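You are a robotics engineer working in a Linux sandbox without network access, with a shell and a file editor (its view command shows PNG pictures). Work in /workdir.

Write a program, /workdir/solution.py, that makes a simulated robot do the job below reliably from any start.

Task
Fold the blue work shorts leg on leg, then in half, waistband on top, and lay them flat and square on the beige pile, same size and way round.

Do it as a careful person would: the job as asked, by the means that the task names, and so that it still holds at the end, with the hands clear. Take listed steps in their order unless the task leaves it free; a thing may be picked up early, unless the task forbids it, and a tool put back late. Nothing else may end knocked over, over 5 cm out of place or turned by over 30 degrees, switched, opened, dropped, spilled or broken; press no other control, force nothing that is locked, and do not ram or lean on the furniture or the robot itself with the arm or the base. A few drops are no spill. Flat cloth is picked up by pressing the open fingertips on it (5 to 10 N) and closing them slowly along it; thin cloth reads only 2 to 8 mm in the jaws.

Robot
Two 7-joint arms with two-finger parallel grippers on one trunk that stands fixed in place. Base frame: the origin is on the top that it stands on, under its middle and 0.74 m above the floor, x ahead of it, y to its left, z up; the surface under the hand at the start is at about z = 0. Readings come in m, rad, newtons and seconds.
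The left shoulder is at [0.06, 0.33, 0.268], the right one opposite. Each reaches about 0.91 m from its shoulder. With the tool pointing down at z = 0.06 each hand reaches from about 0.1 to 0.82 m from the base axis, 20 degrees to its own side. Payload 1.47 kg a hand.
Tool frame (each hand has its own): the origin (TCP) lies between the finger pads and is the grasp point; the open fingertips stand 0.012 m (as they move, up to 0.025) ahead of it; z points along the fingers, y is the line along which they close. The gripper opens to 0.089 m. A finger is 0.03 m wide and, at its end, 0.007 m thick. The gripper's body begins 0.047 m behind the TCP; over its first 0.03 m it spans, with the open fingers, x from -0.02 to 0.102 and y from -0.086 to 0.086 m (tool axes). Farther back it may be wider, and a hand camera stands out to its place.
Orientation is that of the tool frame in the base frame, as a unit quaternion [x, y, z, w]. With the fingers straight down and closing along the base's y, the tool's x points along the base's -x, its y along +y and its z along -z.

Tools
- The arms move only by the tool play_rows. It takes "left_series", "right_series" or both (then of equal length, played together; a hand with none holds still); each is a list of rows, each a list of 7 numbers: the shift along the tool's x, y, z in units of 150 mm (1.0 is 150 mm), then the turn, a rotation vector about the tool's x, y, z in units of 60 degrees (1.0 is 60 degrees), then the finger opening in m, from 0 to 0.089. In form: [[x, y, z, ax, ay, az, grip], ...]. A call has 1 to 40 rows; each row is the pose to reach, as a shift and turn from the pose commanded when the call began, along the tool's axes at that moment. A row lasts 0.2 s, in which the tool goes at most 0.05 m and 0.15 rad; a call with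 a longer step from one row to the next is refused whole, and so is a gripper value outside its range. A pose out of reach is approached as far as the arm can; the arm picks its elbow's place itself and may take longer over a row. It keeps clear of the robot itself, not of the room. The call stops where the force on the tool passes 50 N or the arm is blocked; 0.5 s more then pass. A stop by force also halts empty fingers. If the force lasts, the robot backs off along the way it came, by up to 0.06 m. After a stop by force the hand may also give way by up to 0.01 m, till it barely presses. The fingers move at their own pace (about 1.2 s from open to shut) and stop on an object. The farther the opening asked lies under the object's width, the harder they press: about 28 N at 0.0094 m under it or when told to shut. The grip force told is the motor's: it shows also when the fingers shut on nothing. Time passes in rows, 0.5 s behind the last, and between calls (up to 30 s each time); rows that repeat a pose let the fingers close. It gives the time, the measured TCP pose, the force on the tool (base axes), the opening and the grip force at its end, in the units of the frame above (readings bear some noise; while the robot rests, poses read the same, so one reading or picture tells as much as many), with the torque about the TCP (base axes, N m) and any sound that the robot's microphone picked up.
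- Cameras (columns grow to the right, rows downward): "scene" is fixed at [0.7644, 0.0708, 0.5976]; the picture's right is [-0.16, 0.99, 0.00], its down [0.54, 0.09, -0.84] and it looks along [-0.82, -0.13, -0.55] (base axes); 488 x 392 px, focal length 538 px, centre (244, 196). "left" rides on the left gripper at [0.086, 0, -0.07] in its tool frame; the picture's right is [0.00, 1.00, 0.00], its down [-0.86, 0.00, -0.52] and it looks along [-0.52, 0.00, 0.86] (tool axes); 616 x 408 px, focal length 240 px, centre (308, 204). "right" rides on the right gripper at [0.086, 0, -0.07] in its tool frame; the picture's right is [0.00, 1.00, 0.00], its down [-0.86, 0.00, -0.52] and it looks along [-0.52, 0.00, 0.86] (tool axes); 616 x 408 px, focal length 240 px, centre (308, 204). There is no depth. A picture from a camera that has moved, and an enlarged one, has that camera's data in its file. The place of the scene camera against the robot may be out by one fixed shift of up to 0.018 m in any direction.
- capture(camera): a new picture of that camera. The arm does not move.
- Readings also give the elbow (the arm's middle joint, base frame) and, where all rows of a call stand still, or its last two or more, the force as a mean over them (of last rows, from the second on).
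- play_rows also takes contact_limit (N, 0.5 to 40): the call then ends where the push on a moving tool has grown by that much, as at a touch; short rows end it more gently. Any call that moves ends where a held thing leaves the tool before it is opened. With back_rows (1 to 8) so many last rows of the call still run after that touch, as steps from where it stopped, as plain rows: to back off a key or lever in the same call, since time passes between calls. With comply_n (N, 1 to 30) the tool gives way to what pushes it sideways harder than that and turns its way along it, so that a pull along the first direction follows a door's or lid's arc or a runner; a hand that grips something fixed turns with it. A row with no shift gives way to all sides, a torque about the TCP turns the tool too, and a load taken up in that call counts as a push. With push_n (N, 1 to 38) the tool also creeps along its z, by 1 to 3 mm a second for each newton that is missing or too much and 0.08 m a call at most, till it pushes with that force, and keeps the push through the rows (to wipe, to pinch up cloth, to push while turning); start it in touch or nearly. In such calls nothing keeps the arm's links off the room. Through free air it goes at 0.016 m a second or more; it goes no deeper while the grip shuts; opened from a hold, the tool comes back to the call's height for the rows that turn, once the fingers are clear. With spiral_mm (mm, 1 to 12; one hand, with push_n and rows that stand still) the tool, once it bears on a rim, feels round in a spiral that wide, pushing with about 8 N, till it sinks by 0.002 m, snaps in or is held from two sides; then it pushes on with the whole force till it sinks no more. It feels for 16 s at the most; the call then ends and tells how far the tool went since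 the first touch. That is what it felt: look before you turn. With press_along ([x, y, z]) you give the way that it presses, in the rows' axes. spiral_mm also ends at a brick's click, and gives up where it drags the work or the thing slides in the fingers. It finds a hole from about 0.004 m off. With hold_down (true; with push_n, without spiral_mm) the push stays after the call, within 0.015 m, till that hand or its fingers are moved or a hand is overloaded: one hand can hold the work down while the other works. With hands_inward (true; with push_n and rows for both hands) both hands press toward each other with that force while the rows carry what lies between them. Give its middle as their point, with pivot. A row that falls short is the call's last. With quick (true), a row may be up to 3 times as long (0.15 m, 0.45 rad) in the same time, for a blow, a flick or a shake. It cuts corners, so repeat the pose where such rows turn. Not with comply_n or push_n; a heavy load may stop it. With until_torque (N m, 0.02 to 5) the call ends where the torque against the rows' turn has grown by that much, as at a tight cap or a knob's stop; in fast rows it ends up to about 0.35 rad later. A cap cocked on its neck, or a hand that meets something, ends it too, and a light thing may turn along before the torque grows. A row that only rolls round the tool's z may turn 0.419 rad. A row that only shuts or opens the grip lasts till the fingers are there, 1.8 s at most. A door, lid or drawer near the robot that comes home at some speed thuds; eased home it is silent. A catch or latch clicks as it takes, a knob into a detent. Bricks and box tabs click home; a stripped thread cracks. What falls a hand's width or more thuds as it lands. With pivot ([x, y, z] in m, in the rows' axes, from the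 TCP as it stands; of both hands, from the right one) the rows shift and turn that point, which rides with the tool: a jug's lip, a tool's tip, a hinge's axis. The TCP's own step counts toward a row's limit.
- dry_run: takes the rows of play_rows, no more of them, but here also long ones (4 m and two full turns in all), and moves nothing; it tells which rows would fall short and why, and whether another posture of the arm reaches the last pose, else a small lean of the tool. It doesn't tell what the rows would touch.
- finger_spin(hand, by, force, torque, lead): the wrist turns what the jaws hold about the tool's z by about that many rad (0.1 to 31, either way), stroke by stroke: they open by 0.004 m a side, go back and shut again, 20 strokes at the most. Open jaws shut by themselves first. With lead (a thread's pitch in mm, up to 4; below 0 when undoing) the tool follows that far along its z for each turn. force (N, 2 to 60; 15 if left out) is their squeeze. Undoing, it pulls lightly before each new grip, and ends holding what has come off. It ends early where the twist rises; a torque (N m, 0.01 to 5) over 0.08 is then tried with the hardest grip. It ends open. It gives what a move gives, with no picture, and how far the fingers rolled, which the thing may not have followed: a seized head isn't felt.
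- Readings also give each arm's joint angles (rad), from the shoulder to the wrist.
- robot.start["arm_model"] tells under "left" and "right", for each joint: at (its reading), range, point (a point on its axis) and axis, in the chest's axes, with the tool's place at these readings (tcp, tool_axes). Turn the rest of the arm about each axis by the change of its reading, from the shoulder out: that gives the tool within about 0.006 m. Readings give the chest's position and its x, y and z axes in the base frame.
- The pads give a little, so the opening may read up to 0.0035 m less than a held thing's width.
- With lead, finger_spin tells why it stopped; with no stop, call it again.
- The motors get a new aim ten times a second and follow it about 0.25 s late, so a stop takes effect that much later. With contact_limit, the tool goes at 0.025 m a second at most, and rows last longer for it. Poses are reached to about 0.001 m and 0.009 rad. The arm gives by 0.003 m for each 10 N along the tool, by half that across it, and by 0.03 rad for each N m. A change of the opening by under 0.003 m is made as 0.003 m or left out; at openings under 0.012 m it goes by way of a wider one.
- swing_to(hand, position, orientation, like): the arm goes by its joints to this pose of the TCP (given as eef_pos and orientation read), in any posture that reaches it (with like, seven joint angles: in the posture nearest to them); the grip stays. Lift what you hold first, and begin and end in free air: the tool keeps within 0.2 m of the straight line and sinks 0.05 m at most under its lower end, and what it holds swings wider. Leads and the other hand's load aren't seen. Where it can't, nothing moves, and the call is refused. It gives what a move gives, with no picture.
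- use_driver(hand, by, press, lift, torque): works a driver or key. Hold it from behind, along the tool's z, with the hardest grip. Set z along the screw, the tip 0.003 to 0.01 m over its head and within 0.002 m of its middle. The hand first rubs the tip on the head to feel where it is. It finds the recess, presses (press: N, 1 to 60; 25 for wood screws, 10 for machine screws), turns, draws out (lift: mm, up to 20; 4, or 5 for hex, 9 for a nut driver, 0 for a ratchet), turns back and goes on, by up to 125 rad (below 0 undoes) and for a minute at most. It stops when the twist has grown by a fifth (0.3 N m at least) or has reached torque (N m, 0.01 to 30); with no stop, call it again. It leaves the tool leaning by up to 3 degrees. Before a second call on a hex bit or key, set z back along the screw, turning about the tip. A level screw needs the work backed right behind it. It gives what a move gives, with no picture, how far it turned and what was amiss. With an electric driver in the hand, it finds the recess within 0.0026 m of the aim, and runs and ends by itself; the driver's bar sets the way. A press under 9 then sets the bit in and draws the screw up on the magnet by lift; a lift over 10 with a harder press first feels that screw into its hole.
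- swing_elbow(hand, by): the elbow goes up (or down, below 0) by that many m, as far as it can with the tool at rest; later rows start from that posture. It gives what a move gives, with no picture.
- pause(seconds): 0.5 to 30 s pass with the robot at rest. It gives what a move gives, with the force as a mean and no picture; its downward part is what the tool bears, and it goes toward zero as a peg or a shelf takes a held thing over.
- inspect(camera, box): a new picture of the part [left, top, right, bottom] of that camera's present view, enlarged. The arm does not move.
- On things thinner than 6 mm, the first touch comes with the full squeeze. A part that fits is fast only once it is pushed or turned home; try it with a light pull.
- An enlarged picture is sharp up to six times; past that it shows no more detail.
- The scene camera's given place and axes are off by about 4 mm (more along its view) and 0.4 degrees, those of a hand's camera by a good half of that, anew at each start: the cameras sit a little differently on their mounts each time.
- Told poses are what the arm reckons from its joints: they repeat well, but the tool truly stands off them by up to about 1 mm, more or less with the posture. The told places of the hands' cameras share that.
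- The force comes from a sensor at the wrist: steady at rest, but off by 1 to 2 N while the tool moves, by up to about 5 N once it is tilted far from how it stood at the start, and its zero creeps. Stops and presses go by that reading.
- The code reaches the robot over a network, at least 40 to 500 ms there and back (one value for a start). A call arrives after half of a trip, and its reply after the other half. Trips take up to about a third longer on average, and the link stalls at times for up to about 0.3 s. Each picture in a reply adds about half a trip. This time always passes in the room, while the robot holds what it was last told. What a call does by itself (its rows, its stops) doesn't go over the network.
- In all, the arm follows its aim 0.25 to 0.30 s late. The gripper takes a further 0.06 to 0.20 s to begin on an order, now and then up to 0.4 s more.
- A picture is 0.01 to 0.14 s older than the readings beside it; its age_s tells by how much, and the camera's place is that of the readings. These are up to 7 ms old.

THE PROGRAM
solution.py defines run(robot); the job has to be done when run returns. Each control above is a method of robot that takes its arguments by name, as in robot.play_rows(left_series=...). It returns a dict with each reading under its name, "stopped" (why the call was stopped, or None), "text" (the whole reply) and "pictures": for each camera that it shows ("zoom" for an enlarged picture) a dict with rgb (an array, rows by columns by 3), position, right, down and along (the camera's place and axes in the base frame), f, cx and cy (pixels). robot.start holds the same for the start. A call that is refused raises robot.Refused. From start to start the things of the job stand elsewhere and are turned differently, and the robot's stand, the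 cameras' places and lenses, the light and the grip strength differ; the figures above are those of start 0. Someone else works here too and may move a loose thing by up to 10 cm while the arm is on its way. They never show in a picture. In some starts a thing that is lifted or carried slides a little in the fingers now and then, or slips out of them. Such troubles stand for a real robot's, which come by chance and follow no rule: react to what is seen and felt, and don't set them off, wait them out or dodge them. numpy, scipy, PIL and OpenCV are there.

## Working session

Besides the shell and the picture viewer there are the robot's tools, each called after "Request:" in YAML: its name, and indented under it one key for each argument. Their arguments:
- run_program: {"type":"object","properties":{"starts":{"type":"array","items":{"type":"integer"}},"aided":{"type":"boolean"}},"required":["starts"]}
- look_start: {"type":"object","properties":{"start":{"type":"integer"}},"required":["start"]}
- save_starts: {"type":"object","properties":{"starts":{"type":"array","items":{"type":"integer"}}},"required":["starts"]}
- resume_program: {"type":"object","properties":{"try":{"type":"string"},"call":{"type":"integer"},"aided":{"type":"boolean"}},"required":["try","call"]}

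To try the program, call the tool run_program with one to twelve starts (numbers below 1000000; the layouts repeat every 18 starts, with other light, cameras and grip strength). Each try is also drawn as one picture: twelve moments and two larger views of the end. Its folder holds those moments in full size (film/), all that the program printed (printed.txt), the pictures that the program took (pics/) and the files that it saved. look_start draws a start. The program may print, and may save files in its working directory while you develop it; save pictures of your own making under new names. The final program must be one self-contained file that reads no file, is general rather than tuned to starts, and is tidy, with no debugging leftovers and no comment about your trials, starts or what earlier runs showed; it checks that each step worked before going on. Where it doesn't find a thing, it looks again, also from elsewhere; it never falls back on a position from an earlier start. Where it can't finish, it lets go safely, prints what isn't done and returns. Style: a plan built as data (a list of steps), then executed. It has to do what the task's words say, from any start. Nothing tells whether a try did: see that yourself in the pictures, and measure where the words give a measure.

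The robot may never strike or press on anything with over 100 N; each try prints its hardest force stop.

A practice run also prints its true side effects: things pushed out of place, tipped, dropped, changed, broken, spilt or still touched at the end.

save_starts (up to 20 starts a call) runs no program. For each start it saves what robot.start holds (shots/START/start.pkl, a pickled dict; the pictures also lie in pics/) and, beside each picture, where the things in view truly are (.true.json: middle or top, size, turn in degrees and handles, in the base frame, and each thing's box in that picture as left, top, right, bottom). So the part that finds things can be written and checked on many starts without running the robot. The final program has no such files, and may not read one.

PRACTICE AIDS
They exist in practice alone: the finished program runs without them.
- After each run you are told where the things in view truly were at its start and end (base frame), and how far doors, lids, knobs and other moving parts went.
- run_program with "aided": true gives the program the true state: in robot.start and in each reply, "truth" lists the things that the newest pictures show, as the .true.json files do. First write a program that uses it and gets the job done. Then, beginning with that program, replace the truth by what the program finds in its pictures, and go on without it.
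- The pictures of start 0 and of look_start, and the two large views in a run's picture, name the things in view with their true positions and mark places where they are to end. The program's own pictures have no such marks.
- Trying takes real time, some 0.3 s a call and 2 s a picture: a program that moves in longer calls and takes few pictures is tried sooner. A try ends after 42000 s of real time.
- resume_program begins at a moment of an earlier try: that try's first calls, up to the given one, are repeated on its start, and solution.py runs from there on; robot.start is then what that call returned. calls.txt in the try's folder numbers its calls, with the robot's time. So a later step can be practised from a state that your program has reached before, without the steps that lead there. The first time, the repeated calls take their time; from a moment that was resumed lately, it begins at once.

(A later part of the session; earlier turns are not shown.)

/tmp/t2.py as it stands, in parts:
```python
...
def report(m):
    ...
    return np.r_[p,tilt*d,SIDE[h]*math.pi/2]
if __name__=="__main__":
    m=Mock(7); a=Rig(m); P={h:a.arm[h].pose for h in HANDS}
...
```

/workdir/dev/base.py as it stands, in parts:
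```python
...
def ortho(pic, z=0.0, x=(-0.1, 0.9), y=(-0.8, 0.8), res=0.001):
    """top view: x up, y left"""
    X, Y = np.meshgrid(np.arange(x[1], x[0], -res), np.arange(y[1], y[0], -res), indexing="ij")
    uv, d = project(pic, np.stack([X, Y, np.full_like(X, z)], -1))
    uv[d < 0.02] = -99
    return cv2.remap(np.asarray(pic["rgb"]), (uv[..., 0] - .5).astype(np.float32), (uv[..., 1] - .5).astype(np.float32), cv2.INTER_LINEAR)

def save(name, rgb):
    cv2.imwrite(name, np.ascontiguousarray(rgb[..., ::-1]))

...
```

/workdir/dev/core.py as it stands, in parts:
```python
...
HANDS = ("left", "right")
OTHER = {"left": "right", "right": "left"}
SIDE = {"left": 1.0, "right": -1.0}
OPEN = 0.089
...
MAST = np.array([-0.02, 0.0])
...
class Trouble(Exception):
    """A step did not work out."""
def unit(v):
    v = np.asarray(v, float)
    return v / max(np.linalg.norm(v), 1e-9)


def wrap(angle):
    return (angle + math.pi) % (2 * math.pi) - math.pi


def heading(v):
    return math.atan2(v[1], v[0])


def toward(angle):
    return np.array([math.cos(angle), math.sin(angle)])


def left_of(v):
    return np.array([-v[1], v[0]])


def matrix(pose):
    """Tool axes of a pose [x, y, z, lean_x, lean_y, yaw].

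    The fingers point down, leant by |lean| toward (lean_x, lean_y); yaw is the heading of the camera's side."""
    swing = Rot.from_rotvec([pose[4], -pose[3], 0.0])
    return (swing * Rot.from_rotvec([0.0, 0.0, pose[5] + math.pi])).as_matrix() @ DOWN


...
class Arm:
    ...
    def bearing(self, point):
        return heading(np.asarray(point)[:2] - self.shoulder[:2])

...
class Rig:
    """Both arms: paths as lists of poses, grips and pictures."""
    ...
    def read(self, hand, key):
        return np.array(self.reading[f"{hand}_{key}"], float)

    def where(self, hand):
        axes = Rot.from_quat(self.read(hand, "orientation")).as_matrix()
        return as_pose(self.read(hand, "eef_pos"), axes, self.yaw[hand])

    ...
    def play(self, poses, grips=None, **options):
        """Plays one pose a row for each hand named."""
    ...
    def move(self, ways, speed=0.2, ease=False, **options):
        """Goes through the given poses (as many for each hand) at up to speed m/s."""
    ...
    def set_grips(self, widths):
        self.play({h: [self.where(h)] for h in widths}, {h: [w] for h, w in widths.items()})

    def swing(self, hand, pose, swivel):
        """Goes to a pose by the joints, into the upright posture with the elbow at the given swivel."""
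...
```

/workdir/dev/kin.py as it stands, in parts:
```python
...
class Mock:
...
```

```bash
cd /workdir; cat > dev/see.py <<'E'
from core import *

CELL = 0.0025
GRID = np.stack(np.meshgrid(np.arange(-0.2, 0.9, CELL), np.arange(-0.9, 0.9, CELL), indexing="ij"), -1)
PILE_TOP = 0.032
POSTS = [((0.06, 0.33), 0.07), ((0.06, -0.33), 0.07), (MAST, 0.05)]


def project(picture, points):
    offset = points - np.array(picture["position"])
    depth = np.maximum(offset @ np.array(picture["along"]), 1e-3)
    return np.stack([picture["cx"] - 0.5 + picture["f"] * (offset @ np.array(picture["right"])) / depth,
                     picture["cy"] - 0.5 + picture["f"] * (offset @ np.array(picture["down"])) / depth], -1)


def colours(picture):
    """Warmth (log of red over blue, which shade hardly changes) and brightness of each pixel."""
    rgb = cv2.GaussianBlur(np.asarray(picture["rgb"], np.float32), (0, 0), 0.7) + 4
    return np.log(rgb[..., 0] / rgb[..., 2]), rgb.max(-1)


def from_above(picture, image, height):
    """An image resampled on GRID in the level plane at that height; NaN where it is not in view."""
    pixels = project(picture, np.dstack([GRID, np.full(GRID.shape[:2], height)])).astype(np.float32)
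    return cv2.remap(image.astype(np.float32), pixels, None, cv2.INTER_LINEAR, borderValue=math.nan)


def table_tone(picture):
    """Warmth and brightness of the bare table: the commonest bright tone just in front of the robot."""
    near = (abs(GRID[..., 0] - 0.33) < 0.2) & (abs(GRID[..., 1]) < 0.42)
    warmth, light = (from_above(picture, image, 0.0)[near] for image in colours(picture))
    bright = light > 0.7 * np.nanpercentile(light, 90)
    counts, edges = np.histogram(warmth[bright], np.arange(-0.35, 0.35, 0.005))
    tone = edges[np.argmax(ndi.gaussian_filter1d(counts.astype(float), 2))] + 0.0025
    return tone, np.median(light[bright & (abs(warmth - tone) < 0.03)])


def blueness(picture, tone):
    """1 on blue cloth and 0 elsewhere."""
    warmth, light = colours(picture)
    core = ndi.binary_opening((warmth < tone[0] - 0.42) & (light > 0.1 * tone[1]), np.ones((2, 2)))
    return ndi.binary_dilation(core, iterations=2) & (warmth < tone[0] - 0.25)


def largest(mask):
    labels, count = ndi.label(mask)
    return labels == 1 + np.argmax(np.bincount(labels.ravel())[1:]) if count else mask


class Box:
    """A rectangle on the table plane: its middle, its first axis and its size along and across that axis."""

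    def __init__(self, middle, axis, size):
        self.middle, self.axis, self.size = np.array(middle), np.array(axis), np.array(size)

    def local(self, points):
        return (np.asarray(points)[..., :2] - self.middle) @ np.array([self.axis, left_of(self.axis)]).T

    def inside(self, points):
        """How far points are inside the rectangle (negative outside)."""
        return (self.size / 2 - abs(self.local(points))).min(-1)


def find_table(pictures, tones):
    """The rectangle that holds most of the table's tone and least of anything else."""
    votes = np.zeros(GRID.shape[:2], np.float32)
    for hand, picture in pictures.items():
        warmth, light = (from_above(picture, image, 0.0) for image in colours(picture))
        vote = np.where(abs(warmth - tones[hand][0]) < 0.055, 1.0, -1.0)
        vote[light < 0.4 * tones[hand][1]] = -0.3
        vote[np.isnan(warmth)] = -0.05
        half = SIDE[hand] * GRID[..., 1] >= 0
        votes[half] = vote[half]
    solid = ndi.binary_fill_holes(ndi.binary_closing(votes > 0, iterations=4))
    points, votes = GRID[::3, ::3].reshape(-1, 2), np.where(solid, 1.0, votes)[::3, ::3].ravel()
    step, best = 0.0075, (-np.inf, None)
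    bins = np.arange(-1.3, 1.3, step)
    for angle in np.radians(np.arange(-45, 45, 1.0)):
        axes = np.array([toward(angle), left_of(toward(angle))])
        sums = np.histogram2d(*(points @ axes.T).T, [bins, bins], weights=votes)[0]
        spans = [np.searchsorted(bins, [c - 0.1, c + 0.1]) for c in axes @ [0.3, 0.0]]
        for k in (0, 1, 0, 1):
            running = np.r_[0, np.cumsum((sums.T if k else sums)[:, slice(*spans[1 - k])].sum(1))]
            high = np.argmax(running - np.minimum.accumulate(running))
            spans[k] = np.array([np.argmin(running[:high + 1]), high])
        score, ends = running[high] - running[spans[1][0]], bins[np.array(spans)]
        if score > best[0]:
            best = (score, Box(ends.mean(1) @ axes, axes[0], ends[:, 1] - ends[:, 0]))
    return best[1]


def cloth_mask(picture, tone, table, height=0.008):
    mask = (from_above(picture, blueness(picture, tone), height) > 0.5) & (table.inside(GRID) > 0.004)
    return ndi.binary_fill_holes(largest(mask))


def find_pile(picture, tone, table):
    """The pile as a Box whose axis runs from its waistband to its fold, and the side (+1: left of that axis)
    on which the outer seams lie. The waistband is narrower than the rest, which leaves one corner empty."""
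    warmth, light = (from_above(picture, image, PILE_TOP - 0.006) for image in colours(picture))
    mask = (warmth > tone[0] + 0.17) & (light > 0.25 * tone[1]) & (table.inside(GRID) > 0.01)
    mask = ndi.binary_fill_holes(largest(ndi.binary_opening(mask, iterations=3)))
    points = GRID[mask]
    if not 0.06 < len(points) * CELL ** 2 < 0.11:
        return None
    best = None
    for angle in np.radians(np.arange(0, 90, 0.5)):
        axes = np.array([toward(angle), left_of(toward(angle))])
        low, high = np.percentile(points[::3] @ axes.T, [0.7, 99.3], axis=0)
        if best is None or np.prod(high - low) < np.prod(best.size):
            best = Box((low + high) / 2 @ axes, axes[0], high - low)
    if best.size[0] > best.size[1]:
        best = Box(best.middle, left_of(best.axis), best.size[::-1])
    local = best.local(points)
    signs = [np.array([a, b]) for a in (-1, 1) for b in (-1, 1)]
    empty = min(signs, key=lambda s: (local * s > best.size / 2 - 0.09).all(1).sum())
    return Box(best.middle, -empty[0] * best.axis, best.size), -empty[0] * empty[1]
E
cat > /tmp/t4.py <<'E'
import sys,json,pickle,glob,time
sys.path.insert(0,'/workdir/dev')
from see import *
np.set_printoptions(precision=3,suppress=True)
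for s in (0,1,2,14,6,7,8,9,11,10,4,5):
    P=pickle.load(open(f'/workdir/runs/008_start{s}/pics.pkl','rb'))
    pics={'right':P[0],'left':P[1]}
    t0=time.time()
    tones={h:table_tone(p) for h,p in pics.items()}
    T=find_table(pics,tones)
    h='right' if s==0 else 'left'
    pl=find_pile(pics[h],tones[h],T)
    tr=[t for f in glob.glob(f'/workdir/shots/{s}/pics/*.true.json') for t in json.load(open(f))['things'] if 'beige' in t['name'] and t['centre'][2]>0.02][0]
    print(s,np.round(list(tones.values()),2).ravel(),T.middle-T.size/2,T.middle+T.size/2,T.size,round(math.degrees(heading(T.axis))),'|',end=' ')
    if pl:
        B,sd=pl; print(B.local(tr['centre']),B.size,round(math.degrees(wrap(heading(B.axis)+math.pi/2-math.radians(tr['yaw']))),1),sd,round(time.time()-t0,2))
    else: print(None)
E
python3 /tmp/t4.py
```

```text
0 [  0.08 181.31   0.06 179.83] [-0.062 -0.722] [0.643 0.38 ] [0.705 1.103] 0 | [-0.001  0.006] [0.277 0.302] -3.0 1 0.31
1 [  0.08 198.57   0.06 183.74] [-0.092 -0.437] [0.605 0.665] [0.698 1.103] 0 | [-0.006  0.014] [0.262 0.295] -3.0 1 0.29
2 [  0.12 141.1    0.   148.97] [-0.128 -0.547] [0.562 0.69 ] [0.69  1.238] -45 | [-0.003  0.009] [0.264 0.296] -1.0 1 0.29
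14 [  0.04 151.84   0.05 149.5 ] [-0.175 -0.476] [0.68  0.679] [0.855 1.155] -23 | [-0.007  0.011] [0.26  0.295] -3.0 1 0.29
6 [  0.06 147.54   0.09 135.43] [-0.1  -0.64] [0.605 0.47 ] [0.705 1.11 ] 0 | [-0.004  0.009] [0.265 0.297] -3.5 1 0.31
7 [  0.08 160.15   0.14 148.21] [-0.145 -0.685] [0.553 0.418] [0.698 1.103] 0 | [-0.007  0.012] [0.259 0.291] -3.0 1 0.29
8 [ -0.04 149.95   0.06 132.97] [-0.1   -0.632] [0.605 0.47 ] [0.705 1.103] 0 | [-0.006  0.01 ] [0.262 0.294] -1.5 1 0.3
9 [  0.24 161.75   0.07 157.1 ] [-0.085 -0.632] [0.605 0.47 ] [0.69  1.103] 0 | [-0.007  0.01 ] [0.261 0.294] -3.0 1 0.3
11 [  0.1  173.32   0.08 164.84] [-0.145 -0.67 ] [0.553 0.418] [0.698 1.088] 0 | [-0.005  0.011] [0.258 0.292] -3.0 1 0.3
10 [  0.12 166.74   0.11 147.33] [ 0.103 -0.52 ] [0.605 0.568] [0.503 1.088] 0 | [-0.01   0.004] [0.264 0.299] -3.0 1 0.31
4 [  0.07 180.67   0.1  167.59] [-0.085 -0.527] [0.598 0.568] [0.683 1.095] 0 | [-0.004  0.011] [0.263 0.296] -3.0 1 0.3
5 [  0.12 143.92   0.19 165.47] [-0.1   -0.527] [0.605 0.568] [0.705 1.095] 0 | [-0.003  0.011] [0.266 0.298] -2.5 1 0.3
```

```bash
cd /workdir; cat > /tmp/t5.py <<'E'
import sys,json,pickle,glob,time
sys.path.insert(0,'/workdir/dev')
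from see import *
import base
ims=[]
for s in (0,1,8):
    P=pickle.load(open(f'/workdir/runs/008_start{s}/pics.pkl','rb'))
    p=P[0] if s==0 else P[1]
    tr=[t for f in glob.glob(f'/workdir/shots/{s}/pics/*.true.json') for t in json.load(open(f))['things'] if 'beige' in t['name'] and t['centre'][2]>0.02][0]
    c=tr['centre']; res=0.001
    im=base.ortho(p,0.028,(c[0]-0.22,c[0]+0.22),(c[1]-0.22,c[1]+0.22),res)
    im=np.clip((im.astype(float)-40)*1.8,0,255).astype(np.uint8)
    a=toward(math.radians(tr['yaw'])); b=left_of(a)
    pts=np.array([sa*a*0.317/2+sb*b*0.278/2 for sa,sb in ((1,1),(1,-1),(-1,-1),(-1,1))])
    cv2.polylines(im,[np.c_[220-pts[:,1]/res,220-pts[:,0]/res].astype(np.int32)],True,(255,0,0),1)
    ims.append(im[:440,:440])
vs=[]
for s in (14,2,10):
    P=pickle.load(open(f'/workdir/runs/008_start{s}/pics.pkl','rb'))
    pics={'right':P[0],'left':P[1]}
    v=np.zeros(GRID.shape[:2])
    for h,p in pics.items():
        t=table_tone(p); w,l=(from_above(p,i,0) for i in colours(p)); half=SIDE[h]*GRID[...,1]>=0
        v[half]=np.nan_to_num(w-t[0])[half]
    vs.append(cv2.resize(cv2.applyColorMap(np.clip(128+v*1000,0,255).astype(np.uint8),cv2.COLORMAP_JET)[::-1,::-1,::-1],(440,269)))
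base.save('/tmp/m.png',np.vstack([np.hstack(ims),np.hstack(vs)]))
E
python3 /tmp/t5.py
```

```text
(no output)
```

View /tmp/m.png

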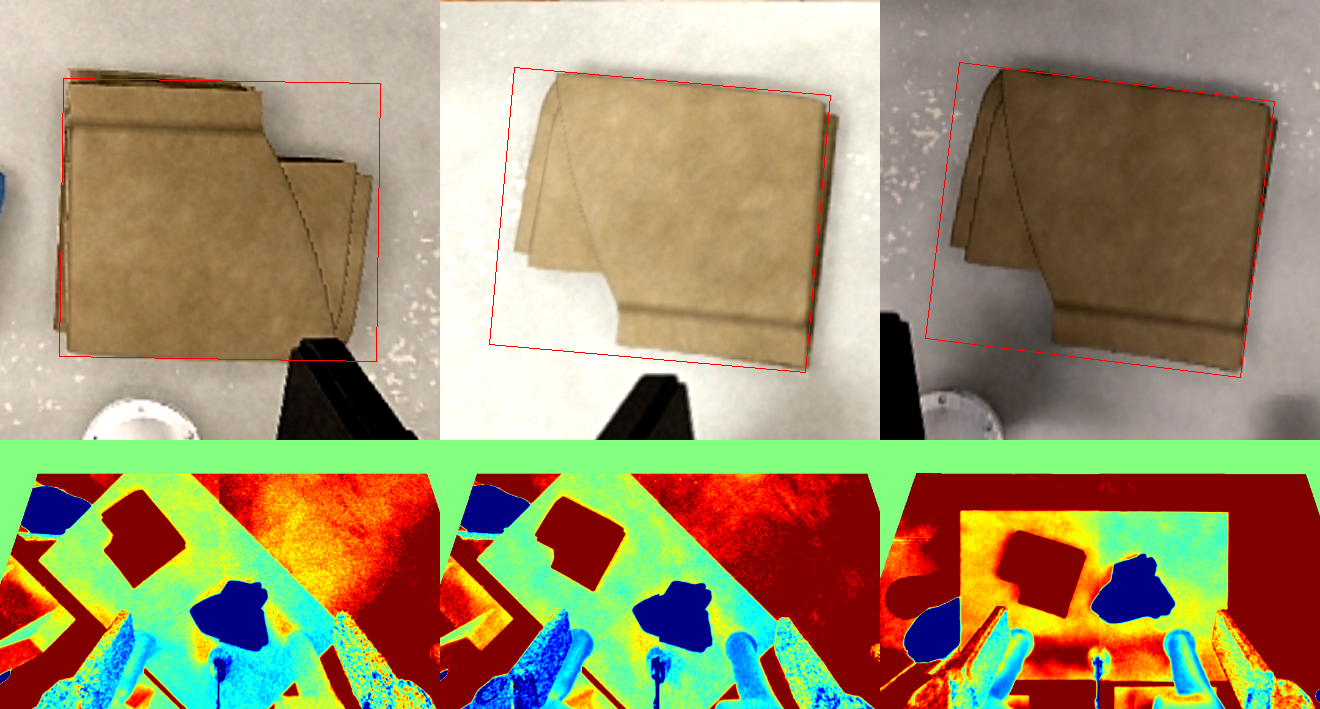

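```bash
cd /workdir; python3 - <<'E'
s=open('dev/see.py').read()
a=s.index('def find_table'); b=s.index('def cloth_mask')
s=s[:a]+'''def find_table(pictures, tones):
    """The rectangle along whose sides the table's tone ends most sharply."""
    step, reach = 0.0075, 1.05
    bins = np.arange(-reach, reach, step)
    views = []
    for hand, picture in pictures.items():
        warmth, light = (ndi.gaussian_filter(from_above(picture, image, 0.0), 1.5) for image in colours(picture))
        warmth, light = warmth - tones[hand][0], np.log(light / tones[hand][1])
        views.append((warmth / 0.04 - light / 0.2, (abs(warmth) < 0.1) & (light > -0.6) & (SIDE[hand] * GRID[..., 1] > 0)))
    best = (-np.inf, None)
    for angle in np.radians(np.arange(-45, 45, 1.0)):
        axes = np.array([toward(angle), left_of(toward(angle))])
        cells = ((np.stack(np.meshgrid(bins, bins, indexing="ij"), -1) @ axes - GRID[0, 0]) / CELL).astype(np.float32)
        edges = np.zeros((2, 2, len(bins), len(bins)))
        for floorness, tablelike in views:
            f, ok = (cv2.remap(m.astype(np.float32), cells[..., 1], cells[..., 0], cv2.INTER_NEAREST) for m in (floorness, tablelike))
            for k in (0, 1):
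                for end, out in enumerate((-1, 1)):
                    rise = np.nan_to_num(np.roll(f, -out, k) - np.roll(f, out, k))
                    edge = np.clip(rise - 0.3, 0, 1) * np.roll(ok, out, k) * np.roll(ok, 4 * out, k) * np.roll(ok, 8 * out, k)
                    edges[k, end] += edge.T if k else edge
        seed = np.searchsorted(bins, axes @ [0.25, 0.0])
        spans = [[c - 25, c + 25] for c in seed]
        scores = np.zeros((2, 2))
        for k in (0, 1, 0, 1):
            lines = edges[k][..., slice(*spans[1 - k])].sum(-1)
            spans[k] = [np.argmax(lines[0, :seed[k] - 20]), seed[k] + 20 + np.argmax(lines[1, seed[k] + 20:])]
            scores[k] = lines[[0, 1], spans[k]]
        if scores.sum() > best[0]:
            ends = bins[np.array(spans)]
            best = (scores.sum(), Box(ends.mean(1) @ axes, axes[0], ends[:, 1] - ends[:, 0]))
    return best[1]


'''+s[b:]
open('dev/see.py','w').write(s)
E
python3 /tmp/t4.py
```

```text
0 [  0.08 181.31   0.06 179.83] [-0.06 -0.72] [0.638 0.375] [0.698 1.095] 0 | [-0.001  0.006] [0.277 0.302] -3.0 1 0.55
1 [  0.08 198.57   0.06 183.74] [-0.097 -0.442] [0.6   0.668] [0.698 1.11 ] 0 | [-0.006  0.014] [0.262 0.295] -3.0 1 0.53
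2 [  0.12 141.1    0.   148.97] [-0.08  -0.431] [0.61  0.664] [0.69  1.095] -45 | [-0.003  0.009] [0.264 0.296] -1.0 1 0.52
14 [  0.04 151.84   0.05 149.5 ] [-0.073 -0.433] [0.609 0.662] [0.683 1.095] -45 | [-0.007  0.011] [0.26  0.295] -3.0 1 0.54
6 [  0.06 147.54   0.09 135.43] [-0.097 -0.645] [0.6   0.465] [0.698 1.11 ] 0 | [-0.004  0.009] [0.265 0.297] -3.5 1 0.54
7 [  0.08 160.15   0.14 148.21] [-0.142 -0.69 ] [0.548 0.42 ] [0.69 1.11] 0 | [-0.007  0.012] [0.259 0.291] -3.0 1 0.57
8 [ -0.04 149.95   0.06 132.97] [-0.097 -0.637] [0.6   0.465] [0.698 1.103] 0 | [-0.006  0.01 ] [0.262 0.294] -1.5 1 0.54
9 [  0.24 161.75   0.07 157.1 ] [-0.082 -0.637] [0.6   0.465] [0.683 1.103] 0 | [-0.007  0.01 ] [0.261 0.294] -3.0 1 0.55
11 [  0.1  173.32   0.08 164.84] [-0.142 -0.675] [0.548 0.42 ] [0.69  1.095] 0 | [-0.005  0.011] [0.258 0.292] -3.0 1 0.53
10 [  0.12 166.74   0.11 147.33] [-0.082 -0.517] [0.608 0.57 ] [0.69  1.088] 0 | [-0.01   0.004] [0.264 0.299] -3.0 1 0.53
4 [  0.07 180.67   0.1  167.59] [-0.09  -0.536] [0.6   0.567] [0.69  1.103] 1 | [-0.004  0.011] [0.263 0.296] -3.0 1 0.52
5 [  0.12 143.92   0.19 165.47] [-0.097 -0.525] [0.6  0.57] [0.698 1.095] 0 | [-0.003  0.011] [0.266 0.298] -2.5 1 0.52
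```

```bash
cd /workdir; cat > dev/job.py <<'E'
from see import *

WAIST, LENGTH = 0.187, 0.53
OUTLINE = np.array([(0, 0.187), (0.04, 0.19), (0.15, 0.245), (0.27, 0.275), (0.465, 0.30), (0.53, 0.06), (0.36, 0.0)])
OUTLINE = np.r_[OUTLINE, OUTLINE[-2::-1] * [1, -1]]
TIPS = 0.025
CAMERA = np.array([0.086, 0.0, -0.07])


def fill(polygon, step=0.025):
    low, high = polygon.min(0), polygon.max(0)
    points = np.stack(np.meshgrid(*(np.arange(a + step / 2, b, step) for a, b in zip(low, high))), -1).reshape(-1, 2)
    return points[[cv2.pointPolygonTest(polygon.astype(np.float32), tuple(map(float, p)), False) >= 0 for p in points]]


def frame(origin, axis, local):
    return np.asarray(origin) + np.asarray(local) @ np.array([axis, left_of(axis)])


def inward(mask, tip):
    points = GRID[mask]
    near = points[np.linalg.norm(points - tip, axis=1) < 0.06]
    return unit((near if len(near) else points).mean(0) - tip)


class Job:
    def __init__(self, robot):
        self.rig = Rig(robot)
        self.arm = self.rig.arm
        self.held = set()

    def note(self, *a):
        pass

    # ------------------------------------------------------------ looking
    def view_pose(self, hand, xy, height, pitch=0.28):
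        pose = np.r_[xy, height, pitch, 0.0, 0.0]
        pose[:3] -= matrix(pose) @ CAMERA
        return pose

    def look_round(self):
        rig = self.rig
        for hand in sorted(HANDS, key=lambda h: SIDE[h] * rig.where(h)[1]):
            rig.swing(hand, self.view_pose(hand, [0.43, 0.16 * SIDE[hand]], 0.57, 0.3), -0.55 * SIDE[hand])
        pictures = {h: rig.picture(h) for h in HANDS}
        self.tone = {h: table_tone(p) for h, p in pictures.items()}
        self.table = find_table(pictures, self.tone)
        piles = {h: find_pile(p, self.tone[h], self.table) for h, p in pictures.items()}
        piles = {h: p for h, p in piles.items() if p}
        if not piles:
            raise Trouble("the beige pile is not in view")
        self.near = max(piles, key=lambda h: SIDE[h] * piles[h][0].middle[1])
        self.pile, self.seam_side = piles[self.near]
        self.near = "left" if self.pile.middle[1] > 0 else "right"
        self.free = OTHER[self.near]
        k = int(np.argmax(self.table.size))
        along = [self.table.axis, left_of(self.table.axis)][k]
        along = along * np.sign(along @ (self.pile.middle - self.table.middle))
        limit = along @ self.table.middle + self.table.size[k] / 2 - 0.08
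        rig.fence = {h: (along, limit) for h in HANDS if limit - along @ self.arm[h].shoulder[:2] < 0.2}
        points = GRID[::8, ::8].reshape(-1, 2)
        points = points[(points[:, 0] > 0.33) & (abs(points[:, 1]) < 0.27)]
        self.spot = points[np.argmax(np.minimum(self.table.inside(points), 0.1 - self.pile.inside(points))
                                     - 0.2 * abs(points[:, 0] - 0.37) - 0.1 * abs(points[:, 1]))]
        self.mask = cloth_mask(pictures[self.free], self.tone[self.free], self.table, 0.03)
        self.note("round", self.table.middle, self.table.size, self.pile.middle, self.pile.axis, self.seam_side, self.spot, rig.fence)
        for hand in HANDS:
            if hand not in rig.fence:
                rig.swing(hand, rig.where(hand), 0.0)

    def pile_view(self):
        return self.view_pose(self.near, self.pile.middle + [0.06, -0.03 * SIDE[self.near]], 0.47, 0.22)

    def survey(self, about=None):
        rig = self.rig
        about = self.spot if about is None else about
        goals = {self.free: self.view_pose(self.free, [about[0] + 0.02, np.clip(about[1], -0.3, 0.3)], 0.68), self.near: self.pile_view()}
        apart = SIDE[self.near] * (goals[self.near][1] - goals[self.free][1])
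        goals[self.near][1] += SIDE[self.near] * max(0.3 - apart, 0)
        ways = {}
        for hand in HANDS:
            up = rig.where(hand)
            up[2] = max(up[2], 0.14)
            ways[hand] = [up, goals[hand]]
        rig.move(ways, 0.45)
        self.mask = cloth_mask(rig.picture(self.free), self.tone[self.free], self.table)

    # ------------------------------------------------------------ grasping
    def closing_yaw(self, hand, point, direction, wish=None):
        wish = self.arm[hand].bearing(point) if wish is None else wish
        return wish + wrap(2 * (heading(direction) + math.pi / 2 - wish)) / 2

    def floor(self, point):
        return PILE_TOP if self.pile.inside(point) > -0.035 else 0.0

    def pinch(self, spots, width=0.05, above=0.008):
        """spots: hand -> (point, yaw)."""
        rig, ways = self.rig, {}
        for hand, (point, yaw) in spots.items():
            rig.grip[hand] = width
            ways[hand] = [self.arm[hand].pose([*point, z + self.floor(point)], yaw) for z in (0.1, TIPS + above)]
        rig.move({h: w[:1] for h, w in ways.items()}, 0.45)
        rig.move({h: w[1:] for h, w in ways.items()}, 0.15)
        widths = width * np.array([1, 1, 0.67, 0.33, 0])
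        rig.play({h: [rig.where(h)] * len(widths) for h in spots}, {h: widths for h in spots}, push_n=6)
        self.note("pinch", {h: (rig.read(h, "eef_pos"), rig.read(h, "width")) for h in spots})
        self.held |= {h for h in spots if rig.read(h, "width") > 0.001}
        if not self.held >= set(spots):
            raise Trouble("the pinch caught nothing")

    def release(self, hands, width=0.05):
        self.held -= set(hands)
        self.rig.set_grips({h: width for h in hands})

    def hang_pose(self, hand, height=0.86):
        shoulder = self.arm[hand].shoulder[:2]
        out = self.spot - shoulder
        return self.arm[hand].pose([*(shoulder + unit(out) * np.clip(np.linalg.norm(out), 0.36, 0.6)), height])

    def side_pose(self, hand, point, lean=1.35):
        return np.r_[point, 0.0, -SIDE[hand] * lean, SIDE[hand] * math.pi / 2]

    def pick_up(self):
        rig, hand = self.rig, self.free
        depth = ndi.distance_transform_edt(self.mask) * CELL
        points = GRID[(depth > 0.03) & (depth < 0.04)]
        point = points[np.argmax(points @ toward(self.first_angle) - 5 * np.maximum(0.27 - np.linalg.norm(points - self.arm[hand].shoulder[:2], axis=1), 0))]
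        if SIDE[hand] * (point[1] - rig.where(self.near)[1]) < 0.25:
            rig.move({self.near: [self.pile_view()]}, 0.45)
        self.pinch({hand: (point, self.arm[hand].bearing(point))}, above=0.015)
        up, top = rig.where(hand), self.hang_pose(hand, 0.8)
        up[2] += 0.1
        rig.move({hand: [up, self.arm[hand].pose([*top[:2], 0.5]), top]}, 0.3, ease=True)

    def find_tip(self, hand, height):
        """The lowest point of the hanging cloth, from side views of the free hand's camera."""
        rig, top = self.rig, self.rig.where(OTHER[hand])
        axis = top[:2] + 0.02 * top[3:5]
        voxels = np.stack(np.meshgrid(*(np.arange(c - 0.2, c + 0.2, 0.005) for c in axis),
                                      np.arange(0.03, top[2] - 0.15, 0.005), indexing="ij"), -1).astype(np.float32)
        seen, empty = np.zeros(voxels.shape[:3], int), np.zeros(voxels.shape[:3], bool)

        def carve():
            picture = rig.picture(hand)
            pixels = np.rint(project(picture, voxels)).astype(int)
            blue = ndi.binary_dilation(blueness(picture, self.tone[hand]), iterations=2)
            hidden = colours(picture)[1] < 0.35 * self.tone[hand][1]
            hidden[:int(picture["cy"] + 0.08 * picture["f"])] = False
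            hidden = ndi.binary_dilation(ndi.binary_opening(hidden & ~blue, iterations=2), iterations=5) & ~blue
            state = np.pad(np.where(blue, 1, np.where(hidden, 0, -1)), 1)
            state = state[np.clip(pixels[..., 1] + 1, 0, len(state) - 1), np.clip(pixels[..., 0] + 1, 0, state.shape[1] - 1)]
            seen[state > 0] += 1
            empty[state < 0] = True

        def lowest():
            solid = largest((seen >= 2) & ~empty)
            if solid.sum() < 200:
                raise Trouble("the hanging shorts are not in view")
            bottom = np.flatnonzero(solid.any((0, 1)))[0]
            labels = ndi.label(solid[..., bottom:bottom + 6])[0]
            tip = labels == np.bincount(labels[..., 0][labels[..., 0] > 0]).argmax()
            return np.r_[voxels[..., bottom:bottom + 6, :][tip].mean(0)[:2], voxels[0, 0, bottom, 2]]

        rig.grip[hand] = OPEN
        for shift in (0.19, -0.06):
            rig.move({hand: [self.side_pose(hand, [axis[0] + shift, axis[1] + 0.25 * SIDE[hand], height], 1.25)]}, 0.4)
            carve()
        tip = lowest()
        self.note("tip1", tip)
        rig.move({hand: [self.side_pose(hand, [tip[0], axis[1] + 0.25 * SIDE[hand], tip[2] + 0.03]),
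                         self.side_pose(hand, tip + [0.0, 0.14 * SIDE[hand], 0.02])]}, 0.3)
        carve()
        tip = lowest()
        self.note("tip2", tip)
        return tip

    def take_lowest(self, hand, height):
        rig = self.rig
        tip = self.find_tip(hand, height)
        rig.move({hand: [self.side_pose(hand, tip + [0.0, 0.08 * SIDE[hand], 0.02]),
                         self.side_pose(hand, tip + [0.0, -0.003 * SIDE[hand], 0.025])]}, 0.12)
        rig.set_grips({hand: 0.0})
        self.note("took", rig.read(hand, "width"))
        if rig.read(hand, "width") < 0.001:
            raise Trouble("the lowest corner was missed")
        self.held.add(hand)
        return np.linalg.norm(rig.where(hand)[:3] - rig.where(OTHER[hand])[:3])

    def hand_over(self, hand):
        """hand holds the lowest corner: it goes up while the other comes down and lets go."""
        rig, other = self.rig, OTHER[hand]
        top, low, high = self.hang_pose(hand), rig.where(hand), rig.where(other)
        middle = (low[:3] + high[:3]) / 2
        aside = np.array([0.0, 0.14 * SIDE[hand], 0.0])
        rig.move({hand: [self.side_pose(hand, middle + aside), top],
                  other: [self.arm[other].pose(middle - aside), self.side_pose(other, top[:3] - 1.5 * aside - [0, 0, 0.25], 0.6)]}, 0.3, ease=True)
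        self.release([other], OPEN)

    # ------------------------------------------------------------ laying out
    def place(self, half, body, spots):
        """Where to lay cloth that is held 2 * half wide: the middle between the hands and the way it trails."""
        best = (-np.inf, None)
        middles = GRID[::8, ::8].reshape(-1, 2)
        middles = middles[(abs(middles[:, 0] - 0.25) < 0.17) & (abs(middles[:, 1]) < 0.4)][:, None]
        for angle in np.radians(np.arange(-50, 51, 10)):
            axis = toward(angle)
            cloth = frame(middles, axis, body)
            posts = np.min([np.linalg.norm(cloth - c, axis=-1) - r for c, r in POSTS], axis=0)
            score = ((self.table.inside(cloth) > 0) - 0.4 * (self.pile.inside(cloth) > 0) - 8.0 * (posts < 0.015)).mean(1)
            for local, hands, weight in spots + [((0, SIDE[h] * half), [h], 0.0) for h in HANDS]:
                point = frame(middles[:, 0], axis, local)
                score -= weight * (np.maximum(0.06 - self.table.inside(point), 0) + np.maximum(0.06 + self.pile.inside(point), 0))
                for hand in hands:
                    out = np.linalg.norm(point - self.arm[hand].shoulder[:2], axis=-1)
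                    score -= 10 * (np.maximum(0.21 - out, 0) + np.maximum(out - 0.68, 0)) + 2 * np.maximum(0.26 - out, 0)
            score -= 0.1 * abs(angle)
            if score.max() > best[0]:
                best = (score.max(), (middles[np.argmax(score), 0], axis))
        self.note("place", best)
        return best[1]

    def pair(self, middle, axis, half, height, turn=0.0):
        """Poses for both hands on a level line across axis; turn sets their cameras that far outward."""
        return {h: self.arm[h].pose([*frame(middle, axis, (0, SIDE[h] * half)), height], heading(axis) + SIDE[h] * turn) for h in HANDS}

    def move_pairs(self, pairs, speed, **options):
        self.rig.move({h: [p[h] for p in pairs] for h in HANDS}, speed, **options)

    def tension(self, axis):
        return (self.rig.read("right", "wrist_force") - self.rig.read("left", "wrist_force"))[:2] @ left_of(axis) / 2

    def stretch(self, middle, axis, half, height, most, turn):
        slack = self.tension(axis)
        while half < most:
            half += 0.0125
            self.move_pairs([self.pair(middle, axis, half, height, turn)], 0.1)
            self.note("stretch", half, self.tension(axis), slack)
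            if self.tension(axis) > 2.5:
                break
        return half

    def shake(self, middle, axis, half, height, turn):
        pairs = [self.pair(middle + s * axis, axis, half, height + z, turn) for s, z in [(0.05, 0.03), (-0.05, -0.03)] * 2 + [(0, 0)]]
        self.move_pairs(pairs, 0.7)

    def lay(self, middle, axis, half, depth, turn):
        """Drags the cloth hanging between the hands onto the table so that it trails along axis."""
        start = depth + 0.08
        while max(np.linalg.norm(frame(middle, axis, (start, SIDE[h] * half)) - self.arm[h].shoulder[:2]) for h in HANDS) > 0.74:
            start -= 0.01
        end = max(self.floor(frame(middle, axis, (0, s * half))) for s in (-1, 1)) + TIPS + 0.012
        self.move_pairs([self.pair(middle + start * axis, axis, half, depth + 0.05, turn)], 0.25, ease=True)
        self.move_pairs([self.pair(middle + s * axis, axis, half, z, turn)
                         for s, z in ((start - 0.04, min(start - 0.1, depth)), (0.12, 0.05 + end), (0, end))], 0.2, ease=True)
        self.release(HANDS)

    def spread_wide(self, span):
        body = fill(np.array([(0, 0.32), (0.36, 0.17), (0.36, -0.17), (0, -0.32)]))
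        middle, axis = self.place(0.32, body, [((0.33, s * 0.17), [h], 8) for h, s in SIDE.items()] + [((0, s * 0.3), [], 2) for s in (-1, 1)])
        over = middle + 0.24 * axis
        half = span / 2 - 0.05
        rig = self.rig
        goal = self.pair(over, axis, half, 0.46, 0.8)
        via = {h: (goal[h] + rig.where(h)) / 2 for h in HANDS}
        for h in HANDS:
            via[h][2] = 0.75 * goal[h][2] + 0.25 * rig.where(h)[2]
        self.move_pairs([via, goal], 0.3, ease=True)
        half = self.stretch(over, axis, half, 0.46, 0.37, 0.8)
        if self.shaking:
            self.shake(over, axis, half - 0.005, 0.46, 0.8)
        self.lay(middle, axis, half - 0.005, 0.38, 0.8)
        self.laid = (middle, axis, half)
        self.survey(middle + 0.2 * axis)

    def pinch_corners(self, tips, inset=0.02, width=0.05, wish=None):
        spots = {}
        for hand, tip in tips.items():
            way = inward(self.mask, tip)
            spots[hand] = (tip + inset * way, self.closing_yaw(hand, tip, way, wish and wish[hand]))
        self.pinch(spots, width)

    def lift(self, over, axis, half, height, turn):
        rig = self.rig
        goal = self.pair(over, axis, half, height, turn)
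        up, via = {}, {}
        for h in HANDS:
            up[h] = rig.where(h) + [0, 0, 0.08, 0, 0, 0]
            point = (goal[h][:3] + up[h][:3]) / 2
            via[h] = self.arm[h].pose([*point[:2], 0.65 * height], (goal[h][5] + up[h][5]) / 2)
        self.move_pairs([up, via, goal], 0.25, ease=True)

    def lay_by_waist(self, tips):
        self.pinch_corners(tips)
        carrier = "right" if self.seam_side > 0 else "left"
        outer = -SIDE[carrier]
        self.carrier = carrier if self.pile.axis[0] > 0 else OTHER[carrier]
        c, o = self.carrier, OTHER[self.carrier]
        middle, axis = self.place(0.17, fill(OUTLINE), [((0.02, 0.17 * SIDE[c]), [c], 8), ((0.02, 0.0), [c], 8), ((0.02, 0.17 * SIDE[o]), HANDS, 8)])
        over = middle + 0.2 * axis
        self.lift(over, axis, 0.14, 0.58, -0.6)
        half = self.stretch(over, axis, 0.14, 0.58, 0.22, -0.6)
        if self.shaking:
            self.shake(over, axis, half - 0.005, 0.58, -0.6)
        self.lay(middle, axis, half - 0.004, LENGTH, -0.6)
        self.laid = (middle, axis, half)
        self.survey(middle + 0.15 * axis)

    def fold_legs(self, moving, staying):
        rig, hand = self.rig, self.carrier
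        self.pinch_corners({hand: moving})
        start = rig.where(hand)
        middle, across = (moving + staying) / 2, unit(staying - moving)
        offset = start[:2] - middle
        radius = -offset @ across
        turn = 2 * wrap(2 * (heading(across) + math.pi / 2 - start[5])) / 2
        way = []
        for share in np.linspace(0, 1, 9)[1:]:
            point = middle + offset + across * radius * (1 - math.cos(math.pi * share))
            way.append(self.arm[hand].pose([*point, TIPS + 0.015 + 0.85 * radius * math.sin(math.pi * share)], start[5] + share * turn))
        rig.move({hand: way}, 0.15, ease=True)
        self.release([hand])
        self.survey(self.laid[0] + 0.15 * self.laid[1])

    def onto_pile(self, fold_end, seam_end):
        rig, c = self.rig, self.carrier
        self.pinch_corners({c: fold_end, OTHER[c]: seam_end}, 0.022, 0.056, {h: heading(self.laid[1]) + 0.8 * SIDE[h] for h in HANDS})
        half = np.linalg.norm(rig.where("left")[:2] - rig.where("right")[:2]) / 2
        pile = self.pile
        along = pile.axis
        facing = along * np.sign(along[0])
        corner = frame(pile.middle, along, (-pile.size[0] / 2, -self.seam_side * pile.size[1] / 2))
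        origin = frame(corner, along, (0, self.seam_side * WAIST / 2))
        self.lift(self.laid[0] + 0.12 * self.laid[1], self.laid[1], half, 0.62, 0.8)
        if self.shaking:
            self.shake(self.laid[0] + 0.12 * self.laid[1], self.laid[1], half, 0.62, 0.8)
        rig.picture("scene")
        at = lambda s, h: self.pair(origin + s * along, facing, half, PILE_TOP + TIPS + h, 0.8)
        self.move_pairs([at(0.0, 0.56)], 0.2, ease=True)
        rig.picture("scene")
        self.move_pairs([at(0.0, 0.53), at(0.05, 0.48), at(0.10, 0.44), at(0.28, 0.255)], 0.12, ease=True)
        rig.picture("scene")
        self.move_pairs([at(0.27, 0.245), at(0.17, 0.185), at(0.07, 0.09), at(0.015, 0.02)], 0.12, ease=True)
        self.release(HANDS)
        self.survey()
        rig.picture(self.near)
E
cat > dev/dbg.py <<'E'
"""logging wrapper for practice runs"""
import os, pickle, sys, json, traceback
import numpy as np, cv2
START = int(os.getcwd().split("start")[-1].split("_")[0]) if "start" in os.getcwd() else -1
np.set_printoptions(precision=3, suppress=True, linewidth=220)
class Spy:
    def __init__(s, robot):
        s.robot, s.start, s.Refused = robot, robot.start, robot.Refused
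        s.truth = robot.start.get("truth"); s.n = 0; s.tag = ""; s.last = robot.start; s.f = open("log.txt", "w")
    def log(s, *a):
        print(f"[{s.n} t{s.last['t']}]", *a, file=s.f, flush=True)
    def blue(s):
        b = [t for t in s.truth or [] if "blue" in t["name"]]
        return b[0] if b else None
    def __getattr__(s, name):
        fn = getattr(s.robot, name)
        def call(**kw):
            s.n += 1
            r = fn(**kw)
            if r.get("truth") and name in ("capture", "inspect"): s.truth = r["truth"]
            if "t" in r:
                s.last = r
                hs = [h for h in ("left", "right") if h + "_series" in kw or kw.get("hand") == h]
                rows = len(kw.get("left_series") or kw.get("right_series") or [])
                s.log("  .", name, rows or kw.get("by", ""), *(f"{h[0]} p{np.array(r[h+'_eef_pos'])} F{r[h+'_wrist_force']} w{r[h+'_width']} q{np.round(r[h+'_joint angles'],2)}" for h in hs), r["stopped"] or "")
                odd = [l for l in r["text"].split("\n") if ":" not in l[:24] or "sound" in l[:24]]
                if odd: s.log("  ..", " | ".join(odd)[:400])
            for cam, p in (r.get("pictures") or {}).items():
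                n = f"s{s.n:03d}_{cam}_{s.tag}"
                cv2.imwrite(n + ".png", np.ascontiguousarray(np.asarray(p["rgb"])[..., ::-1]))
                pickle.dump(dict(p, truth=r.get("truth"), last={k: v for k, v in s.last.items() if k not in ("pictures", "text")}), open(n + ".pkl", "wb"))
                b = s.blue() if r.get("truth") else None
                s.log("pic", n, b and {k: b[k] for k in ("own_corners", "neck", "lies_open", "top_z")})
            return r
        return call
E
cat > dev/exp.py <<'E'
from job import *
from dbg import *
class Aided(Job):
    def note(self, *a): self.spy.log(*a)
    def own(self):
        b = self.spy.blue(); return np.array(b["own_corners"] + [b["neck"]])
    def by_side(self, a, b):
        v = left_of(self.laid[1])
        return dict(zip(HANDS, (a, b) if (a - b) @ v > 0 else (b, a)))
def run(robot, dry=False):
    spy = robot if dry == "mock" else Spy(robot)
    job = Aided(spy); job.spy = spy
    k = START // 18
    job.first_angle = [0.0, 2.0, 4.0][k % 3]; job.shaking = k % 2
    rig = job.rig
    def tag(t): spy.tag = t; spy.log("==", t)
    def drop():
        for h in list(job.held):
            if rig.read(h, "width") < 0.001: job.held.discard(h)
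        if len(job.held) == 2: job.release([job.near])
        if job.held:
            h = list(job.held)[0]; o = OTHER[h]
            w = rig.where(o); w[1] = job.spot[1] + 0.28 * SIDE[o]; w[2] = max(w[2], 0.3)
            rig.move({o: [job.arm[o].pose(w[:3])], h: [job.arm[h].pose([*job.hang_pose(h)[:2], max(0.5, min(rig.where(h)[2], 0.7))])]}, 0.3, ease=True)
            rig.move({h: [job.hang_pose(h)]}, 0.3, ease=True)
    tag("round"); job.look_round()
    for attempt in range(3):
        try:
            if not job.held:
                if attempt: tag("heap"); job.survey()
                tag("pick"); job.pick_up()
            holder = list(job.held)[0]
            tag("tipA"); job.take_lowest(OTHER[holder], rig.where(holder)[2] - 0.4); job.hand_over(OTHER[holder])
            tag("tipB"); span = job.take_lowest(holder, 0.33); spy.log("span", span)
            tag("wide"); job.spread_wide(span)
            own = job.own(); middle, axis, half = job.laid
            ends = [frame(middle, axis, (0, s * half)) for s in (1, -1)]
            names = ["HHWW"[np.argmin(np.linalg.norm(own[:4, :2] - e, axis=1))] for e in ends]
            spy.log("held were", names, [np.linalg.norm(own[:4, :2] - e, axis=1).min() for e in ends])
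            if names != ["H", "H"]:
                tag("wide2"); tips = job.by_side(own[0, :2], own[1, :2]); job.pinch_corners(tips)
                job.lift(middle + 0.24 * axis, axis, 0.25, 0.46, 0.8); job.spread_wide(0.64); own = job.own()
            tag("waist"); job.lay_by_waist(job.by_side(own[2, :2], own[3, :2])); own = job.own()
            if np.linalg.norm(own[2] - own[3]) < 0.31 or np.linalg.norm(own[0] - own[1]) < 0.42:
                tag("waist2"); job.lay_by_waist(job.by_side(own[2, :2], own[3, :2])); own = job.own()
            rig.picture(job.near)
            W = job.by_side(own[2, :2], own[3, :2])
            tag("legs"); job.fold_legs(W[job.carrier], W[OTHER[job.carrier]]); own = job.own()
            tag("pile"); job.onto_pile(own[4, :2], own[2:4, :2].mean(0))
            spy.log("end", job.spy.truth)
            return
        except Trouble as e:
            spy.log("TROUBLE", e)
            if spy.last["t"] > 110: break
            drop()
    job.release(HANDS); job.survey()
E
cat > dev/mockrun.py <<'E'
"""runs exp.py on the kinematic stand-in, with ideal outcomes"""
import sys, glob, json, pickle
sys.path.insert(0, "/workdir/dev"); sys.path.insert(0, "/tmp")
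import exp, job as J
from exp import *
from kin import Mock
from t2 import report
TABLES = {0: (0.29, -0.175, 0), 1: (0.25, 0.11, 0), 16: (0.25, 0.11, 0), 2: (0.265, 0.115, -45), 14: (0.265, 0.115, -45), 7: (0.2, -0.13, 0), 11: (0.2, -0.13, 0), 4: (0.25, 0.015, 0), 5: (0.25, 0.015, 0), 10: (0.25, 0.015, 0)}
def setup(layout):
    m = Mock(layout); m.last = {"t": 0}; m.truth = None
    m.log = lambda *a: (print("   ", *a) if a[0] in ("round", "place", "TROUBLE") else None)
    th = [t for f in glob.glob(f"/workdir/shots/{layout if layout != 12 else 3}/pics/*.true.json") for t in json.load(open(f))["things"]]
    pile = [t for t in th if "beige" in t["name"] and t["centre"][2] > 0.02][0]; heap = [t for t in th if "blue" in t["name"]][0]
    x, y, a = TABLES.get(layout, (0.25, -0.085, 0))
    J.table_tone = lambda p: (0, 150)
    J.find_table = lambda *k: Box([x, y], toward(math.radians(a)), [0.7, 1.1])
    J.find_pile = lambda *k: (Box(pile["centre"][:2], toward(math.radians(pile["yaw"] - 90)), [0.27, 0.3]), 1)
    Rig.picture = lambda s, c: None
    state = {}
    def shape():
        j = state["job"]; t = m.tag
        if t in ("round", "heap"): return np.array(heap["centre"][:2]) + [[0.1, 0.1], [0.1, -0.1], [-0.1, -0.1], [-0.1, 0.1]], None
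        mid, ax, half = j.laid
        if t.startswith("wide"):
            P = frame(mid, ax, [(0, half + 0.02), (0.34, 0.15), (0.34, -0.15), (0, -half - 0.02)]); return P, [P[0], P[3], P[1], P[2], P[1]]
        if t.startswith("waist"):
            P = frame(mid, ax, OUTLINE - [0.015, 0]); return P, [P[4], P[8], P[0], P[-1], mid]
        s = -SIDE[j.carrier]
        P = frame(mid, ax, (np.r_[OUTLINE[:7], [(0, 0)]] - [0.015, 0]) * [1, s]); return P, [P[4], P[4], P[0], P[0], P[-1]]
    def mask(*k):
        P, own = shape(); state["own"] = own
        im = np.zeros(GRID.shape[:2], np.uint8); cv2.fillPoly(im, [((P - GRID[0, 0]) / CELL)[:, ::-1].astype(np.int32)], 1); return im > 0
    J.cloth_mask = mask
    Aided.own = lambda s: np.c_[np.array(state["own"]), np.zeros(5)]
    init = Job.__init__
    def ini(s, r): init(s, r); state["job"] = s
    Aided.__init__ = ini
    def find_tip(s, hand, height):
        top = s.rig.where(OTHER[hand]); axis = top[:2]; tip = np.r_[axis + [0.05, 0.05], height - 0.13]
        for shift in (0.19, -0.06): s.rig.move({hand: [s.side_pose(hand, [axis[0] + shift, axis[1] + 0.25 * SIDE[hand], height], 1.25)]}, 0.4)
        s.rig.move({hand: [s.side_pose(hand, [tip[0], axis[1] + 0.25 * SIDE[hand], tip[2] + 0.03]), s.side_pose(hand, tip + [0.0, 0.14 * SIDE[hand], 0.02])]}, 0.3)
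        return tip
    Aided.find_tip = find_tip
    def tension(s, axis):
        d = np.linalg.norm(s.rig.where("left")[:2] - s.rig.where("right")[:2]); return 5 * (d > (0.63 if m.tag.startswith("wide") else 0.33))
    Aided.tension = tension
    return m
if __name__ == "__main__":
    for layout in map(int, sys.argv[1:]):
        print("LAYOUT", layout); m = setup(layout); exp.START = layout + 18; exp.run(m, "mock"); report(m); print(getattr(m, "swings", []))
E
time python3 dev/mockrun.py 7 1
```

```text
LAYOUT 7
    round [ 0.2  -0.13] [0.7 1.1] [0.32 0.16] [0.97 0.26] 1 [ 0.34 -0.12] {'left': (array([-0.,  1.]), np.float64(0.34))}
    place (np.float64(1.0), (array([ 0.14, -0.3 ]), array([1., 0.])))
    place (np.float64(0.6737839866994472), (array([ 0.16, -0.1 ]), array([0.64, 0.77])))
round      t  6.0 | l y 0.34 pole0.26 e0.000 v0.00 sw-0.55 -0.1 -0.6  0.4  1.9  0.2  1.5  0.3 | r y 0.40 pole0.24 e0.000 v0.00 sw 0.00  0.6 -0.5  0.0  1.9 -0.2  1.5  0.6
pick       t 17.0                                                                               | r y 0.43 pole0.32 e0.000 v0.28 sw-0.21  0.9 -0.4 -0.1  1.1 -0.2  1.4  0.1
tipA       t 46.2 | l y 0.46 pole0.23 e0.000 v0.40 sw 0.08 -1.7  0.1  2.8  1.1 -0.1  0.7  0.0 | r y 0.47 pole0.32 e0.000 v0.14 sw-0.39  0.4 -0.3 -0.7  1.2  0.5  2.2  1.6
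tipB       t 54.8                                                                               | r y 0.54 pole0.33 e0.000 v0.39 sw-0.15  1.0 -0.2 -0.9  2.6  1.5  1.2  0.7
wide       t 83.8 | l y 0.43 pole0.12 e0.000 v0.67 sw-0.46  0.2 -0.7  0.4  2.2  0.1  1.4  0.5 | r y 0.62 pole0.10 e0.013 v1.02 sw 1.86  1.7  0.9 -2.8  1.5  0.7  2.3 -0.7
waist      t120.8 | l y 0.39 pole0.04 e0.000 v0.53 sw-0.14 -0.0 -0.9  0.1  2.4  0.0  1.5  0.0 | r y 0.35 pole0.08 e0.000 v0.54 sw 2.11  2.1  0.9 -2.5  0.9  1.0  2.4  0.4
legs       t136.2 | l y 0.32 pole0.32 e0.000 v0.00 sw-0.14 -0.0 -0.9  0.1  2.4  0.0  1.5  0.0 | r y 0.10 pole0.04 e0.085 v0.50 sw 2.23  2.0  0.9 -2.6  0.9  1.1  2.5  0.3
pile       t182.4 | l y 0.45 pole0.05 e0.000 v0.24 sw-0.51  0.1 -0.8  0.3  2.3  0.2  1.5  0.3 | r y 0.18 pole0.05 e0.030 v0.32 sw 1.58  2.2  0.8 -2.5  1.3  0.6  2.1  0.0
[('tipA', -0.018), ('tipA', -0.028), ('wide', -0.013), ('wide', -0.04), ('wide', 0.01), ('waist', -0.044), ('waist', -0.012), ('pile', -0.008), ('pile', -0.011)]
LAYOUT 1
    round [0.25 0.11] [0.7 1.1] [0.38 0.38] [ 1.   -0.09] 1 [ 0.34 -0.  ] {}
    place (np.float64(0.8029114303034917), (array([ 0.14, -0.16]), array([0.87, 0.5 ])))
    place (np.float64(0.8394694481309564), (array([0.18, 0.08]), array([ 0.64, -0.77])))
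round      t  9.0 | l y 0.40 pole0.26 e0.000 v0.00 sw-0.00  0.6 -0.5  0.0  1.9 -0.2  1.5  0.6 | r y 0.43 pole0.26 e0.000 v0.00 sw 0.00  0.6 -0.5  0.0  1.9 -0.2  1.5  0.6
pick       t 21.4 | l y 0.42 pole0.34 e0.000 v0.16 sw 0.54  0.5 -0.8 -0.4  2.3 -0.3  1.4  0.3 | r y 0.41 pole0.25 e0.000 v0.31 sw-0.01  0.9 -0.3 -0.0  1.1 -0.0  1.2  0.0
tipA       t 36.8 | l y 0.46 pole0.27 e0.000 v0.39 sw 0.02  0.9 -0.3 -0.0  1.1 -0.0  1.0  0.0 | r y 0.39 pole0.27 e0.000 v0.18 sw-0.32  0.4 -0.4 -0.3  1.4  0.5  2.0  1.9
tipB       t 45.4                                                                               | r y 0.43 pole0.33 e0.000 v0.33 sw-0.00  1.0 -0.0 -0.5  2.5  1.8  1.1  0.7
wide       t 78.0 | l y 0.45 pole0.10 e0.000 v0.28 sw 0.11  0.1 -0.7 -0.1  2.3 -0.1  1.4 -0.0 | r y 0.41 pole0.21 e0.000 v0.56 sw 0.24  0.6 -0.3  0.4  1.2 -0.1  2.0  0.9
waist      t101.8 | l y 0.37 pole0.30 e0.000 v0.44 sw-0.08 -0.2 -0.7  0.1  2.3  0.1  1.4 -0.1 | r y 0.42 pole0.08 e0.000 v0.41 sw 0.24  0.7 -0.2  0.4  1.2 -0.2  2.0  1.0
legs       t116.6 | l y 0.35 pole0.31 e0.000 v0.00 sw-0.08 -0.2 -0.7  0.1  2.3  0.1  1.4 -0.1 | r y 0.44 pole0.07 e0.000 v0.45 sw 0.11  1.0 -0.2  0.2  1.2 -0.2  2.0  1.1
pile       t143.6 | l y 0.41 pole0.26 e0.000 v0.29 sw 0.06  0.0 -0.7 -0.0  2.3 -0.0  1.4 -0.0 | r y 0.42 pole0.17 e0.011 v0.34 sw-0.00  0.8  0.0  0.3  1.0 -0.3  2.0  1.0
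[]
real	0m11.533s
user	0m11.355s
sys	0m0.197s
```

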